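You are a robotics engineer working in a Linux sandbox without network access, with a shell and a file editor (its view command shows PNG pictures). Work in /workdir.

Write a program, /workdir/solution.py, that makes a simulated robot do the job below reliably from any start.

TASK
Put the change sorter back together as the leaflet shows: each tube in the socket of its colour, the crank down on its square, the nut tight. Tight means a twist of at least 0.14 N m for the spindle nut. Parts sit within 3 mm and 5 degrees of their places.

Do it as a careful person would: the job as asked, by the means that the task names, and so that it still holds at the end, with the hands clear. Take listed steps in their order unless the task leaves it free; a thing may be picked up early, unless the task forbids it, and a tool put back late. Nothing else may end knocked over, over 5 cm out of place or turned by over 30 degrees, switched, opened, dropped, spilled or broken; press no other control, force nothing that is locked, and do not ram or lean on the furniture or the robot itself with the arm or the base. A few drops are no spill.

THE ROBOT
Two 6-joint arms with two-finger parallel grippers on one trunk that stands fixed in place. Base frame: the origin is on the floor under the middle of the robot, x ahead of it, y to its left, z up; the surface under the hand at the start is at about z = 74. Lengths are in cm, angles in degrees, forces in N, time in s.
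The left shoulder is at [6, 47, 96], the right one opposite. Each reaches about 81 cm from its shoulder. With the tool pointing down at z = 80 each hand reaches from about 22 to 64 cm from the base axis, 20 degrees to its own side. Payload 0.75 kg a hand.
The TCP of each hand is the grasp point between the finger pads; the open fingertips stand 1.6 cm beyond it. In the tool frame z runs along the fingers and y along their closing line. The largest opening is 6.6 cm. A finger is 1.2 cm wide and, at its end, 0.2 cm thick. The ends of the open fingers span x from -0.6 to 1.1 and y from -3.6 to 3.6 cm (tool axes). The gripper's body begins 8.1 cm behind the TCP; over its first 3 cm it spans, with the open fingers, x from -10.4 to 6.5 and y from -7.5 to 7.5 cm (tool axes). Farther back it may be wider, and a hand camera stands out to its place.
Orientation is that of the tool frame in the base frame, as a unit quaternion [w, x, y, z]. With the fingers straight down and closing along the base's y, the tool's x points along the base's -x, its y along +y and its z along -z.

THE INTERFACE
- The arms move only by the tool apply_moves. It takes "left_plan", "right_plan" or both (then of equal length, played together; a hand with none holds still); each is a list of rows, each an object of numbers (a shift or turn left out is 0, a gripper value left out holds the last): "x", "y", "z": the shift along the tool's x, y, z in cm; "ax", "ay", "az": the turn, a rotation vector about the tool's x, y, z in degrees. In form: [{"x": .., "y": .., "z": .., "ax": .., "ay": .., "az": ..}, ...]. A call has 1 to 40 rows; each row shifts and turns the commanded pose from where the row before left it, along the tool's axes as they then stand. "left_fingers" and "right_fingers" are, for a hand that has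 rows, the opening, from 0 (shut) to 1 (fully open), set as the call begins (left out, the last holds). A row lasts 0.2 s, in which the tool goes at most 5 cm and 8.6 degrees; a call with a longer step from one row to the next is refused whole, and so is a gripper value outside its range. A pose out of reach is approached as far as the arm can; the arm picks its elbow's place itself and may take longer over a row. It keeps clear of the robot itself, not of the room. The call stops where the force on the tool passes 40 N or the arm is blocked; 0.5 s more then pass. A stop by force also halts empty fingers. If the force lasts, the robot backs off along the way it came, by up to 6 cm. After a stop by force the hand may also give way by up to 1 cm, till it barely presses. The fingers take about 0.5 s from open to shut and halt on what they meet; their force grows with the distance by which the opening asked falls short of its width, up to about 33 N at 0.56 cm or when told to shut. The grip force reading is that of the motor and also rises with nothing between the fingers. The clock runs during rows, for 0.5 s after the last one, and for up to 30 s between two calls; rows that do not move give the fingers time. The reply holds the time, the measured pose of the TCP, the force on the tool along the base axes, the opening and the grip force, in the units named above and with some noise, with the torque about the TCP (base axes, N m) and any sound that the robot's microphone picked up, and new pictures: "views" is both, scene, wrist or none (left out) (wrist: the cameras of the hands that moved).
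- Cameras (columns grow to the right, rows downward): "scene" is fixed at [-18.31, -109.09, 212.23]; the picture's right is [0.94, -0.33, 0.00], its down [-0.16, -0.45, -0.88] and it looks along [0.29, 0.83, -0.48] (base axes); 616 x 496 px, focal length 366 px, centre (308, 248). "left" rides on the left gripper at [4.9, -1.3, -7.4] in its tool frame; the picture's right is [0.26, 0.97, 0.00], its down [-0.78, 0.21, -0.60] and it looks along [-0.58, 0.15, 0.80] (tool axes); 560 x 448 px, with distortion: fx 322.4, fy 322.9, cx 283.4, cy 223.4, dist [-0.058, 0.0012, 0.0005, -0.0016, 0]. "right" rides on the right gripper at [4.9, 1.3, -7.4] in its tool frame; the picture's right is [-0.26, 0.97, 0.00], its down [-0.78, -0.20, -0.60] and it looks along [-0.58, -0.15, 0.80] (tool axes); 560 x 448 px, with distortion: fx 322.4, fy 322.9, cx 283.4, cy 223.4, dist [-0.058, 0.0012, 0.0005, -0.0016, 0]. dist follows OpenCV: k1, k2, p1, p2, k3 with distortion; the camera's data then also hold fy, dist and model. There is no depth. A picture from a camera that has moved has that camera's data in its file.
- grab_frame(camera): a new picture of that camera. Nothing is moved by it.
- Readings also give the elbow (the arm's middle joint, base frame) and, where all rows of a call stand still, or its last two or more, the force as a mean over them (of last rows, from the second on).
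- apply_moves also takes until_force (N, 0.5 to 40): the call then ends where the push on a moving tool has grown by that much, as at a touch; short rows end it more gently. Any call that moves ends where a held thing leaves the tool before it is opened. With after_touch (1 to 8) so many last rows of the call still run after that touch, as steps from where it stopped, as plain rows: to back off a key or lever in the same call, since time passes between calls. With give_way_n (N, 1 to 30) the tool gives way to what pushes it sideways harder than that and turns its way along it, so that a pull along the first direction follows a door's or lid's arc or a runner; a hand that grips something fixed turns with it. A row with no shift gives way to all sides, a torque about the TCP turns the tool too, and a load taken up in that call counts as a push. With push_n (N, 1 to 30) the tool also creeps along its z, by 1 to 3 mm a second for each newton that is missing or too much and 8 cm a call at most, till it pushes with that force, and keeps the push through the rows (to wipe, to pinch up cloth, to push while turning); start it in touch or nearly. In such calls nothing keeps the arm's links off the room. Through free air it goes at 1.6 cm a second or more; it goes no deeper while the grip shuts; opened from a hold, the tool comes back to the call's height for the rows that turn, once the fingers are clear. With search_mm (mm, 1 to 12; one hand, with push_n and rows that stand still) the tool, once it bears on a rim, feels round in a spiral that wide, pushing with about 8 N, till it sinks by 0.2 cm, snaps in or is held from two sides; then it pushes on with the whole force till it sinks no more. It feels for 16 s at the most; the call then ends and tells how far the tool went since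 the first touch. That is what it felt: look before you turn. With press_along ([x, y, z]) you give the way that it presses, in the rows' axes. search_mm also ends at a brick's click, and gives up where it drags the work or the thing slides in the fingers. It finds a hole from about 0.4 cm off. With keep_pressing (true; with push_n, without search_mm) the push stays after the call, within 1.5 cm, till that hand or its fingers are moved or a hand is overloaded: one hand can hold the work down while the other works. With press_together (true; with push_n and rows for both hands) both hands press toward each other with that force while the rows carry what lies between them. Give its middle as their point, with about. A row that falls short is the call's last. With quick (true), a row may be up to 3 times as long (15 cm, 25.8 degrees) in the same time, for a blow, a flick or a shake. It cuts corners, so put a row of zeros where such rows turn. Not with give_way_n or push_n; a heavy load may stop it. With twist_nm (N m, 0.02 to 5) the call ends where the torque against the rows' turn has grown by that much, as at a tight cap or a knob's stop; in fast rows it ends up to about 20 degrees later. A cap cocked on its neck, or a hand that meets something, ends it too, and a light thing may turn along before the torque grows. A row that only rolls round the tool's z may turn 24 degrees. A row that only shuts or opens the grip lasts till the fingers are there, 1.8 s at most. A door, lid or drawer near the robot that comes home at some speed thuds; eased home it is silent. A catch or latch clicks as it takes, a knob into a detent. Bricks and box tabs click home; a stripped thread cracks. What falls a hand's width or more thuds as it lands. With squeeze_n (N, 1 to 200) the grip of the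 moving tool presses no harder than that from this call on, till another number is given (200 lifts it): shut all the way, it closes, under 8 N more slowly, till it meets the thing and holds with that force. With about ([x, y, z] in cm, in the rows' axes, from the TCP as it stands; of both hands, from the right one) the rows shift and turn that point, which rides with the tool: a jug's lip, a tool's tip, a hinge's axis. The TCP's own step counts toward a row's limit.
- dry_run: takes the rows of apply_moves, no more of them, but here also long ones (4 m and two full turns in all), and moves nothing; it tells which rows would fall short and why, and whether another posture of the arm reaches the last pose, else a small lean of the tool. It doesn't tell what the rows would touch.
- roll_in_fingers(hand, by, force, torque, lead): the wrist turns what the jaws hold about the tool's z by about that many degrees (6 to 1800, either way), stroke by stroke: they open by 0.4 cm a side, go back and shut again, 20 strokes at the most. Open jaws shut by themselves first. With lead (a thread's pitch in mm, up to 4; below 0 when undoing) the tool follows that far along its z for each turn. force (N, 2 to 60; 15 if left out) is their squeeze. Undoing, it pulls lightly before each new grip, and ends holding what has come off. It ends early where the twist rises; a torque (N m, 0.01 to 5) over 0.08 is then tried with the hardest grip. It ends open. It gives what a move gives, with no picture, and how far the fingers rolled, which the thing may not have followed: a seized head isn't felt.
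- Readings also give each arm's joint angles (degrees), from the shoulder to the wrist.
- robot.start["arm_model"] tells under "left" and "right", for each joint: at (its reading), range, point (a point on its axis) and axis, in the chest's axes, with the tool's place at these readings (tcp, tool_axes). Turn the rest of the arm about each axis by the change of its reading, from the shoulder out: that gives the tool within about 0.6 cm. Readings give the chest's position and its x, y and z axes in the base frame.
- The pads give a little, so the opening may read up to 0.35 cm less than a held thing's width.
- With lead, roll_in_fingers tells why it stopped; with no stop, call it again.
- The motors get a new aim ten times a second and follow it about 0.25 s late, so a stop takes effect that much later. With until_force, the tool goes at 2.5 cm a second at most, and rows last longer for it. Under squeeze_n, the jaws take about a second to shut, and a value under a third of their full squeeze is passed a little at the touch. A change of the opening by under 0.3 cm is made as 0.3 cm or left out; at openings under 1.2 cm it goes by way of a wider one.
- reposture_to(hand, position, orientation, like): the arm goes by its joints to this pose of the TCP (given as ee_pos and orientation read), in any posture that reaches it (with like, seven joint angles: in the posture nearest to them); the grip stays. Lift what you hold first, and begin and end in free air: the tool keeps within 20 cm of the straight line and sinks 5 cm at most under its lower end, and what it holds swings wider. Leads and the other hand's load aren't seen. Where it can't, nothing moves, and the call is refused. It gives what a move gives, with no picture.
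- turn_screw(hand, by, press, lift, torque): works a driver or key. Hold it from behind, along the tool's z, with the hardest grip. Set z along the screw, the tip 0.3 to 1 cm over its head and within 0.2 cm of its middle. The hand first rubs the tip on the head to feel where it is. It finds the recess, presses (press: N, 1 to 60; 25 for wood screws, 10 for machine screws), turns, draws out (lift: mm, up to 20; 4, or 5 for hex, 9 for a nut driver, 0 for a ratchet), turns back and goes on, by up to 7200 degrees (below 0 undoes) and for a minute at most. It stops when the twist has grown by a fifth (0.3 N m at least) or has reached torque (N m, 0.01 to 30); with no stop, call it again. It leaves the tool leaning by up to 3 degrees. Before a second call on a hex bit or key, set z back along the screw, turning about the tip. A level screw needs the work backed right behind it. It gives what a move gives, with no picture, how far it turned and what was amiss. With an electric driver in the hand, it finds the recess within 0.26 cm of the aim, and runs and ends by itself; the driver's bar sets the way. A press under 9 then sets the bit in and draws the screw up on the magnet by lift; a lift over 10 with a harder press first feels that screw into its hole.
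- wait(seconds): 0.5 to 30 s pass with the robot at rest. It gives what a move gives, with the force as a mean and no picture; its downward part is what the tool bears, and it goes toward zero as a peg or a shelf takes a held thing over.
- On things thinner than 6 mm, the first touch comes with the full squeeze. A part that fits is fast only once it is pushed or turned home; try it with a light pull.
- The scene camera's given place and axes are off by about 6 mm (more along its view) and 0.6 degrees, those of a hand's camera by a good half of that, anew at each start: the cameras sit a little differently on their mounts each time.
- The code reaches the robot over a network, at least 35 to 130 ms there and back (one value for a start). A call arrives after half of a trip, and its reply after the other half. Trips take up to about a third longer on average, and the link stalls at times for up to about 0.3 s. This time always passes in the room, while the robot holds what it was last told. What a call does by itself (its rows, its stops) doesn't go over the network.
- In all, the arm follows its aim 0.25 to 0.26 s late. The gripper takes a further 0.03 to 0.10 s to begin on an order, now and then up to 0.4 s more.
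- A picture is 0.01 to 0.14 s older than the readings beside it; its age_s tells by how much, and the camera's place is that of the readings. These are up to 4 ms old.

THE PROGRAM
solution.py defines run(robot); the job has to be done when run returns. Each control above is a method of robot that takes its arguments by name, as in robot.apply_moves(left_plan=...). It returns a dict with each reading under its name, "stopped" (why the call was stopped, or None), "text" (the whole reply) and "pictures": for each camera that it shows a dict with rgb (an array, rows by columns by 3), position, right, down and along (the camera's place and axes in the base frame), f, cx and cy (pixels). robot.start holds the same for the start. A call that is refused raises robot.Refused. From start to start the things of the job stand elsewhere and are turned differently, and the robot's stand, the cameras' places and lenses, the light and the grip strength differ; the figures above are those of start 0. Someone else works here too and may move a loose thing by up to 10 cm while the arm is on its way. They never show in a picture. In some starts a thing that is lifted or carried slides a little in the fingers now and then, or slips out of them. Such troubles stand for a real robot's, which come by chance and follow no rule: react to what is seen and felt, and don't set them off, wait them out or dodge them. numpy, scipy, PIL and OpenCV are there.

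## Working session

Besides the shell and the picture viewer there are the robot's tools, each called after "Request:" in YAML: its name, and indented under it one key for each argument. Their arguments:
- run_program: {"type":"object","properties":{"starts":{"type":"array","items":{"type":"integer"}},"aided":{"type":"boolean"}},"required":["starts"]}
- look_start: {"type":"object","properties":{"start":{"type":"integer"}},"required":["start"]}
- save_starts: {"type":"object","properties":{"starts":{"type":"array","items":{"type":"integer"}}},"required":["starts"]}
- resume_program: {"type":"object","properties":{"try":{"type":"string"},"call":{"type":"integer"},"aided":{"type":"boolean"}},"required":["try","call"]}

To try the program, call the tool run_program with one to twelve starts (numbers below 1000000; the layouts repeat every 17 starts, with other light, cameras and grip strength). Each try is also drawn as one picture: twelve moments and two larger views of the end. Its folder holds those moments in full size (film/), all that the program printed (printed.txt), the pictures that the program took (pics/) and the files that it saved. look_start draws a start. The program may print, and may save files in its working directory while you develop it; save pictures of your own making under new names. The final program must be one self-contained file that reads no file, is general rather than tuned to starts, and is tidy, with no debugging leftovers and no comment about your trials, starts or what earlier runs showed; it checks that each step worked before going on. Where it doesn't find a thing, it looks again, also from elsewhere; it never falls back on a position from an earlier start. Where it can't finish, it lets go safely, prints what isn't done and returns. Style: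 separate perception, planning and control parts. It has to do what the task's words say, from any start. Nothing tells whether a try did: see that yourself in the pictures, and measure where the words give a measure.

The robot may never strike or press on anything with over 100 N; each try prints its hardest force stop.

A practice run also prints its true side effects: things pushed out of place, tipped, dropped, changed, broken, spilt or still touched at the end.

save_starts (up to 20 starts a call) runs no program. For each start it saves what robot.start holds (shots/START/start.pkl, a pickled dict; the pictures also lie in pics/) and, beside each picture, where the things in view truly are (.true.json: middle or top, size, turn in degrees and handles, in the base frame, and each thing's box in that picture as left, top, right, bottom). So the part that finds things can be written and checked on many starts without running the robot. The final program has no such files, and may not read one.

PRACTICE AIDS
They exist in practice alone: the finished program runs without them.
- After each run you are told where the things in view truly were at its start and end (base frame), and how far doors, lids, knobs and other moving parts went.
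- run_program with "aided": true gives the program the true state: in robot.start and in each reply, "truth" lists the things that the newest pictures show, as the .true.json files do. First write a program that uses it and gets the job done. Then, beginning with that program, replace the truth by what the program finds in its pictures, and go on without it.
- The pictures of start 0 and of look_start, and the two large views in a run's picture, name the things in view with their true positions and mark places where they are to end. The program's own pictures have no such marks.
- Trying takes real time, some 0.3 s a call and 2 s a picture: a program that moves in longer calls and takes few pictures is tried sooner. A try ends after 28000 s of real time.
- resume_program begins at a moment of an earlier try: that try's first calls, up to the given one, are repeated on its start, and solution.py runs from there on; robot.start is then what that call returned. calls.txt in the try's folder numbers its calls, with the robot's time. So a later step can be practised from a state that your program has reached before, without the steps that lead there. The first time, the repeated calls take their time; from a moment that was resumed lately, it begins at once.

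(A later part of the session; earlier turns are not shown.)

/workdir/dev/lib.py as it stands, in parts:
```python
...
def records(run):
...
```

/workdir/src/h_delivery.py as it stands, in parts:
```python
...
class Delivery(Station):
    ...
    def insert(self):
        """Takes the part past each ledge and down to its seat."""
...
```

View /workdir/v/a.png

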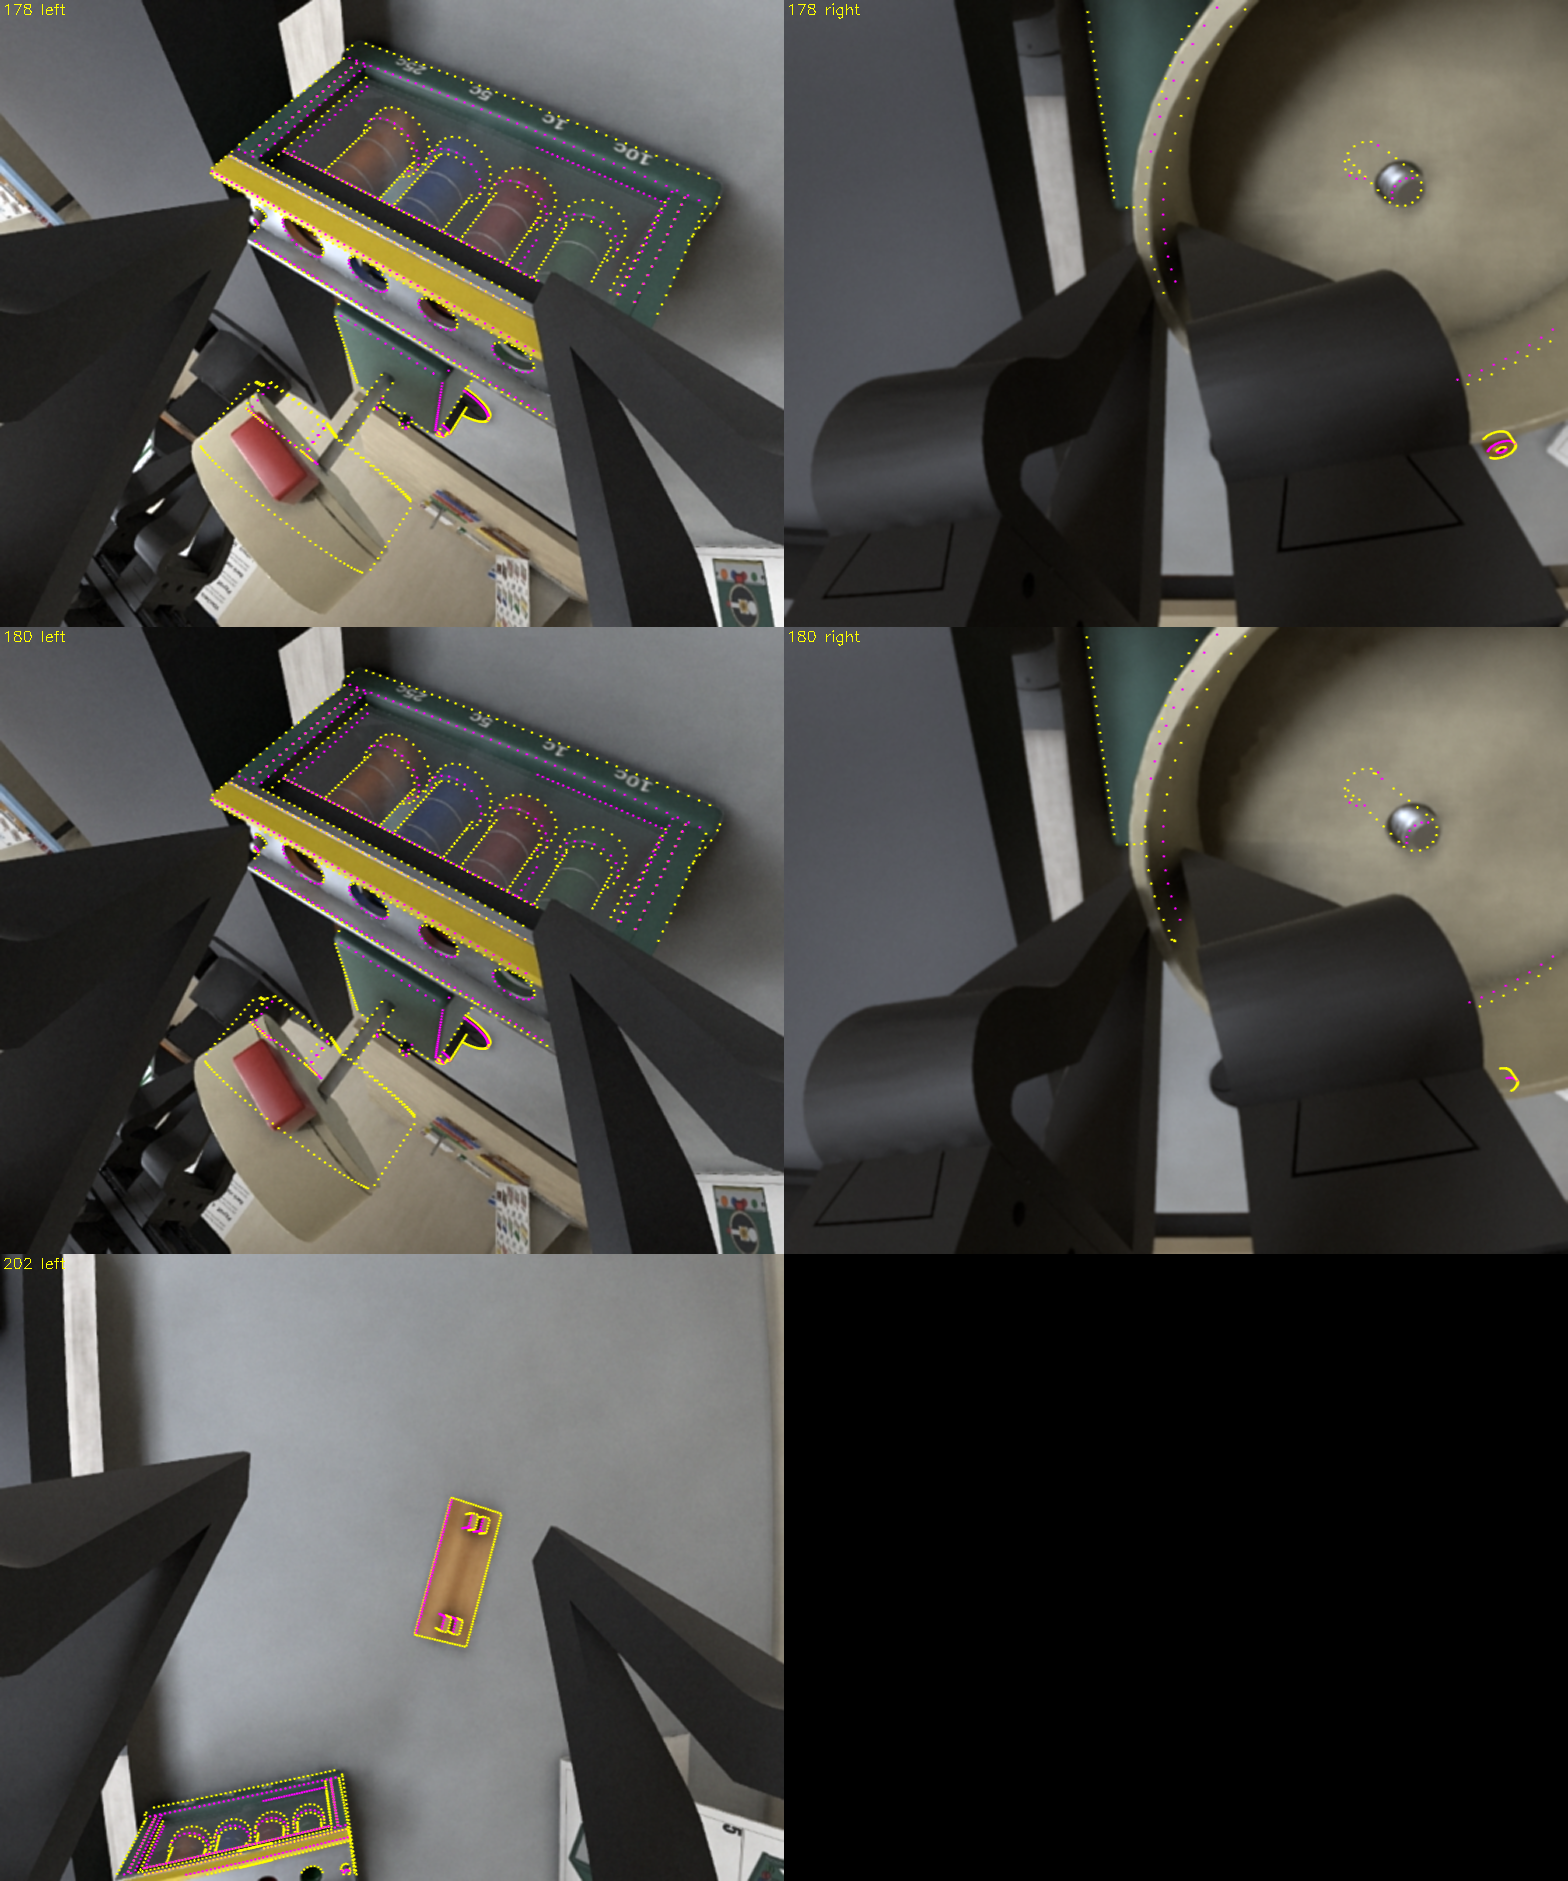

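```bash
cd /workdir; python3 - <<'E'
import sys;sys.path.insert(0,'/workdir/dev')
from lib import *
R=[x for x in records('057_start381') if x[0]!='note']
for n in range(46,58):
    x=R[n];r=x[2];print(n,x[0],len(x[1].get('left_plan',[])),len(x[1].get('right_plan',[])),r['clock'],r['left_ee_pos'],r['left_gripper_width'],r['stopped'],[l for l in r['text'].splitlines() if 'sound' in l or 'hear' in l])
E
grep -n "^1[78][0-9] " runs/057_start376/looks.txt | cut -c1-330; sed -n 75,202p src/h_delivery.py
```

```text
46 apply_moves 3 0 129.3 [29.84, 31.4, 81.55] 2.16 None []
47 apply_moves 7 0 131.3 [30.02, 31.22, 85.68] 2.16 None []
48 apply_moves 1 0 132.1 [30.02, 31.22, 85.68] 2.16 None []
49 apply_moves 40 0 141.3 [40.43, 7.66, 94.89] 2.16 None []
50 apply_moves 1 0 142.1 [40.5, 7.5, 94.9] 2.16 None []
51 apply_moves 0 40 152.2 [40.46, 7.53, 94.87] 2.16 None []
52 apply_moves 0 11 154.9 [40.46, 7.53, 94.87] 2.16 None []
53 apply_moves 1 1 155.7 [40.45, 7.54, 94.87] 2.16 None []
54 apply_moves 9 0 158.1 [40.39, 7.58, 86.92] 0.0 stopped in row 7 (left hand): the held thing left the tool; the commanded pose is now the measured one []
55 reposture_to 0 0 158.9 [40.39, 7.58, 86.9] 0.0 None []
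56 apply_moves 1 0 159.6 [40.38, 7.58, 86.9] 0.0 None ['heard: thud, thud']
57 apply_moves 3 0 160.8 [40.46, 7.69, 86.89] 1.01 None []
56:170 l:base 0.63/0.48/0.59 l:bowl 0.93/0.68/0.89 l:disc 0.50/0.82/1.00 l:rail 0.78/0.80/0.97 l:quar 0.20/0.68/0.00! l:dime 0.19/0.27/0.00! l:nick 0.20/0.45/0.35! l:penn 0.22/0.37/0.00! l:shie 0.34/0.88/1.00 r:bowl 0.24/0.72/0.95 r:nut 1.00/0.78/1.00
57:173 l:base 0.62/0.48/0.59 l:bowl 0.96/0.76/0.84 l:disc 0.49/0.82/0.99 l:rail 0.78/0.80/0.97 l:quar 0.20/0.66/0.00! l:dime 0.19/0.24/0.00! l:nick 0.20/0.44/0.36! l:penn 0.22/0.33/0.00! l:shie 0.34/0.91/1.00 r:bowl 0.23/0.68/0.84 r:nut 1.00/0.78/1.00
58:176 l:base 0.62/0.50/0.57 l:bowl 1.00/0.68/0.93 l:disc 0.49/0.82/1.00 l:rail 0.78/0.80/0.97 l:quar 0.20/0.64/0.00! l:dime 0.19/0.23/0.00! l:nick 0.20/0.44/0.33! l:penn 0.22/0.33/0.00! l:shie 0.34/0.91/1.00 r:bowl 0.21/0.62/0.74 r:nut 1.00/0.78/1.00
59:178 l:base 0.62/0.49/0.57 l:bowl 0.96/0.19/0.77! l:disc 0.49/0.82/0.98 l:rail 0.79/0.80/0.96 l:quar 0.20/0.70/0.00! l:dime 0.19/0.27/0.00! l:nick 0.21/0.44/0.39! l:penn 0.22/0.37/0.00! l:shie 0.33/0.92/1.00 r:bowl 0.23/0.23/0.80! r:nut 0.81/0.62/0.60
60:180 l:base 0.61/0.47/0.56 l:bowl 0.97/0.17/0.73! l:disc 0.49/0.82/0.99 l:rail 0.78/0.80/0.96 l:quar 0.20/0.70/0.00! l:dime 0.19/0.25/0.00! l:nick 0.21/0.44/0.40! l:penn 0.22/0.37/0.00! l:shie 0.33/0.92/1.00 r:bowl 0.23/0.17/0.66! r:nut 0.33/0.04/0.00!
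61:182 l:base 0.61/0.48/0.56 l:bowl 0.97/0.18/0.70! l:disc 0.49/0.82/0.99 l:rail 0.79/0.80/0.95 l:quar 0.20/0.69/0.00! l:dime 0.19/0.30/0.00! l:nick 0.21/0.45/0.40! l:penn 0.22/0.37/0.00! l:shie 0.33/0.92/1.00 r:bowl 0.24/0.12/0.57! r:nut 0.31/0.07/0.00!
62:188 r:bowl 0.24/0.65/0.88
    """Takes a held part to a seat and sets it in."""

    # The way past a ledge: the share of its lead (or draw), the height over it, the share of its tilt, the press in N.
    LANDING = [(1, 0.2, 1, 0), (1, 0, 1, 0), (0.3, -0.05, 1, 0.4), (-0.3, -0.1, 1, 0.7), (-0.7, -0.1, 1, 0.7),
               (-1, -0.1, 1, 0.7), (-1, -0.15, 1, 0.8), (-0.5, -0.2, 0.5, 0.8), (0, -0.3, 0, 0.8)]
    TRIES = 8

    def __init__(self, bench, name, seat):
        super().__init__(bench, name, seat, {bench.world.holders[name]: [grasp_on(bench.world, name)]})

    def grip(self):
        return self.world.pose(self.hand, self.name)

    def is_past(self, ledge):
        corners = transform(self.offset(), np.pad(ledge.corners, [(0, 0), (0, 1)]))
        return corners[:, 2].max() < ledge.height - 0.25

    def look(self, slide):
        """Looks at the part, which may have slid that far in the fingers."""
        self.world.loosen(self.name, self.world.play(self.name, slide, slide / 4))
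        super().look(slide)

    def pressing(self, tool, force):
        """Joint angles at which the tool presses the part down with this force."""
        joints = self.bench.reach(self.hand, tool)
        return joints + force * self.linkage.bend(joints, self.world.pose(self.name)[:3, 3])

    def approach(self):
        """Carries the part over its seat and brings the other camera to watch."""
        bench, hover = self.bench, rise_over(self.seat)
        stops = self.linkage.solve(np.array([self.tool_at(hover + rise) for rise in np.arange(HOVER, 11)]))
        room = bench.obstacles(without=[self.name]).arm_clearance(self.linkage, stops, bench.carried(self.hand))
        bench.make_way(self.hand, self.ahead())
        best = (np.minimum(room, OPEN_ROOM + 0.3) - 9 * (joint_margin(stops) < 0)).argmax()
        if not bench.travel(self.hand, stops[best]):
            raise Trouble(f'no way to the seat of the {self.name}')
        self.watch()
        self.look(0.1)
        bench.glide(self.hand, self.tool_at(hover))
        self.look(0.03)

    def lower(self, height):
        """Lets the part down along its guides, a stretch at a time."""
        while self.height() > height + 2.4:
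            before = self.height()
            self.bench.glide(self.hand, self.tool_at(max(before - 2.4, height + 1.0)), 0.5, learn=False)
            self.look(0.08)
            note('lower', self.name, pose_twist(self.offset()))
            if self.height() > before - 0.3:
                raise Trouble(f'the {self.name} jams')

    def land(self, ledge):
        """Feels the part past a ledge: its low edge goes in first and is drawn against its side."""
        bench, turns = self.bench, self.seat.turns
        ways = turn('z', np.arange(turns / 2, 360, turns))[:, :3, 0]
        outward = ways[(ways @ inverse(self.frame())[:3] @ np.r_[SHOULDER[self.hand], 1]).argmin()] * (ledge.tilt != 0)
        for attempt in range(self.TRIES):
            stray = twist_pose(bench.random.normal(size=6) * min(attempt, 4) * [0.035, 0.035, 0, 0, 0, 0.006])

            def tool(share, rise, tilt):
                lead = share * (ledge.lead if share > 0 else ledge.draw)
                swing = lead / ledge.lead * ledge.swing * (-1) ** attempt
                turning = tilt * ledge.tilt * np.cross(outward, [0, 0, 1]) + [0, 0, swing]
                aside = twist_pose(np.r_[lead * outward, np.radians(turning)])
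                return self.tool_at(ledge.height + rise, stray @ aside)

            bench.settle(self.hand, tool(1, 0.5, 1), 0.15, self.world.pose(self.name, self.hand)[:3, 3], 2)
            note('aimed', self.name, pose_twist(self.offset()))
            self.arm.follow([self.pressing(tool(*row[:3]), row[3]) for row in self.LANDING], learn=False)
            self.look(0.08)
            note('landed', self.name, attempt, pose_twist(self.offset()), self.height() - ledge.height, self.is_past(ledge))
            if self.is_past(ledge):
                return
            self.rise_to(ledge.height + 0.8)
            self.look(0.05)
        raise Trouble(f'the {self.name} does not go in')

    def insert(self):
        """Takes the part past each ledge and down to its seat."""
        for ledge in self.seat.ledges:
            if not self.is_past(ledge):
                self.lower(ledge.height)
                self.land(ledge)
        self.lower(self.seat.slide)
        home = self.tool_at(min(self.seat.slide, self.height()))
        self.arm.follow([*self.bench.line_to(self.hand, home, 0.5), self.pressing(home, 0.6)], learn=False)
        note('home', self.name, pose_twist(self.offset()))
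        if self.seat.thread:
            self.start_thread()

    def start_thread(self):
        """Gives the nut a first stroke, pressing it down, and tries with a light pull whether it has caught."""
        self.arm.shut(8)
        turns = turn('z', -np.linspace(0, self.span, int(self.span / 4)))
        self.arm.follow([self.pressing(tool, 1.5) for tool in self.tool_at(0, turns)], learn=False)
        sunk = self.height() < -0.35
        self.bench.glide(self.hand, self.tool_at(0.8, turns[-1]), 0.4, learn=False)
        self.look(0.15)
        note('pulled', pose_twist(self.offset()), sunk)
        if self.is_past(self.seat.ledges[0]):
            return self.bench.glide(self.hand, self.tool_at(self.height(), turns[-1]), learn=False)
        if sunk:        # the nut slides over the thread only when it is upside down
            self.rise_to(rise_over(self.seat))
            over = about(PARTS[self.name].shape.centre, turn('x', 180))
            self.world.put(self.name, self.hand, self.world.pose(self.name, self.hand) @ over, covariance(0.1, 2))
        raise Trouble('the thread has not caught')

    def release(self):
        """Lets go of the part and draws the hand back."""
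        self.place = self.place @ turn('z', yaw_of(self.offset()))
        self.arm.set_fingers(release_opening(self.arm.opening) + 0.2)
        self.expect(max(self.height(), 0))
        self.bench.back_off(self.hand)

    def expect(self, drop=0.0):
        """Takes it that the part has gone into its place from this height."""
        if self.seat.host == 'table':
            tilt = lean_of(self.seat.stance)
            pose = self.place @ self.seat.stance if tilt > FALLEN else self.place
            self.world.put(self.name, 'table', pose, on_table(0.3 + min(tilt / 50, 1), 3 + min(tilt / 5, 10), pose))
        else:
            self.world.put(self.name, self.seat.host, self.place,
                           covariance((0.05, 0.05, 0.12 + drop / 3), (0.8, 0.8, 2)))
        self.bench.vision.misses[self.name] = 0

    def rise_to(self, height):
        rise = max(height - self.height(), 0.5)
        self.bench.glide(self.hand, shift(z=rise) @ self.world.pose(self.hand), 0.6, learn=False)
```

```bash
cd /workdir; ls; wc -l src/*
```

```text
dev
pics
runs
shots
solution.py
src
src_old1
src_old10
src_old11
src_old2
src_old3
src_old4
src_old5
src_old6
src_old7
src_old8
src_old9
start0
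surveys
v
   223 src/a_geometry.py
   217 src/b_parts.py
   166 src/c_robot.py
   244 src/d_perception.py
   574 src/d_world.py
   431 src/e_planning.py
   120 src/f_control.py
   186 src/g_workbench.py
   202 src/h_delivery.py
   205 src/i_tightening.py
   369 src/j_assembly.py
  2937 total
run 039: crank play +-4.5..5.3 deg -> Centring step added; rec.pkl files >40MB were lost in a restart
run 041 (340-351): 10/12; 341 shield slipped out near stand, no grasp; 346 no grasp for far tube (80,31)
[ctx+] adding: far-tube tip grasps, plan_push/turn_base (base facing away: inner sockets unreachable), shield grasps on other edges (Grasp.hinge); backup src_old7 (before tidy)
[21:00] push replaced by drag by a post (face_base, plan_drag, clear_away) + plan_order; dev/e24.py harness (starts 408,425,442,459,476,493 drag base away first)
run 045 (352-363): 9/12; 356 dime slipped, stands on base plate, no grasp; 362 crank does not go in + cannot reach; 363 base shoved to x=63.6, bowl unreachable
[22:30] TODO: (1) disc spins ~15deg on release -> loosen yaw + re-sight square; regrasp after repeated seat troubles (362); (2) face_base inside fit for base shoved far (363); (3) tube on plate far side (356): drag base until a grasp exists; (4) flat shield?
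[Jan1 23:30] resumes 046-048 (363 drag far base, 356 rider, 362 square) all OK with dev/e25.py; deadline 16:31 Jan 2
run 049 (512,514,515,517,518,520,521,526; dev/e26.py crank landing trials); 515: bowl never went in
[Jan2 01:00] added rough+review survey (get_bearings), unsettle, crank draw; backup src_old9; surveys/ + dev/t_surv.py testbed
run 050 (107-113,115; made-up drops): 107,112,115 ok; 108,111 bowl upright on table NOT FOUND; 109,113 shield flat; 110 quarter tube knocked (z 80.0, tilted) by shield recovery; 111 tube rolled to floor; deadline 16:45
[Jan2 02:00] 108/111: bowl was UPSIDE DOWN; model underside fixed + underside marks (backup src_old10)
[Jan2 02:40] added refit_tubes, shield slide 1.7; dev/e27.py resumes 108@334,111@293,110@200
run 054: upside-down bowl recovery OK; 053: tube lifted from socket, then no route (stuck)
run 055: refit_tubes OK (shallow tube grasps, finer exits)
run 056 (364-375): 370,373,374,375 cut off (cause?), others look ok
056: cut-offs = OOM (12 ran in parallel, 4 GB) -> reduce peak memory
```

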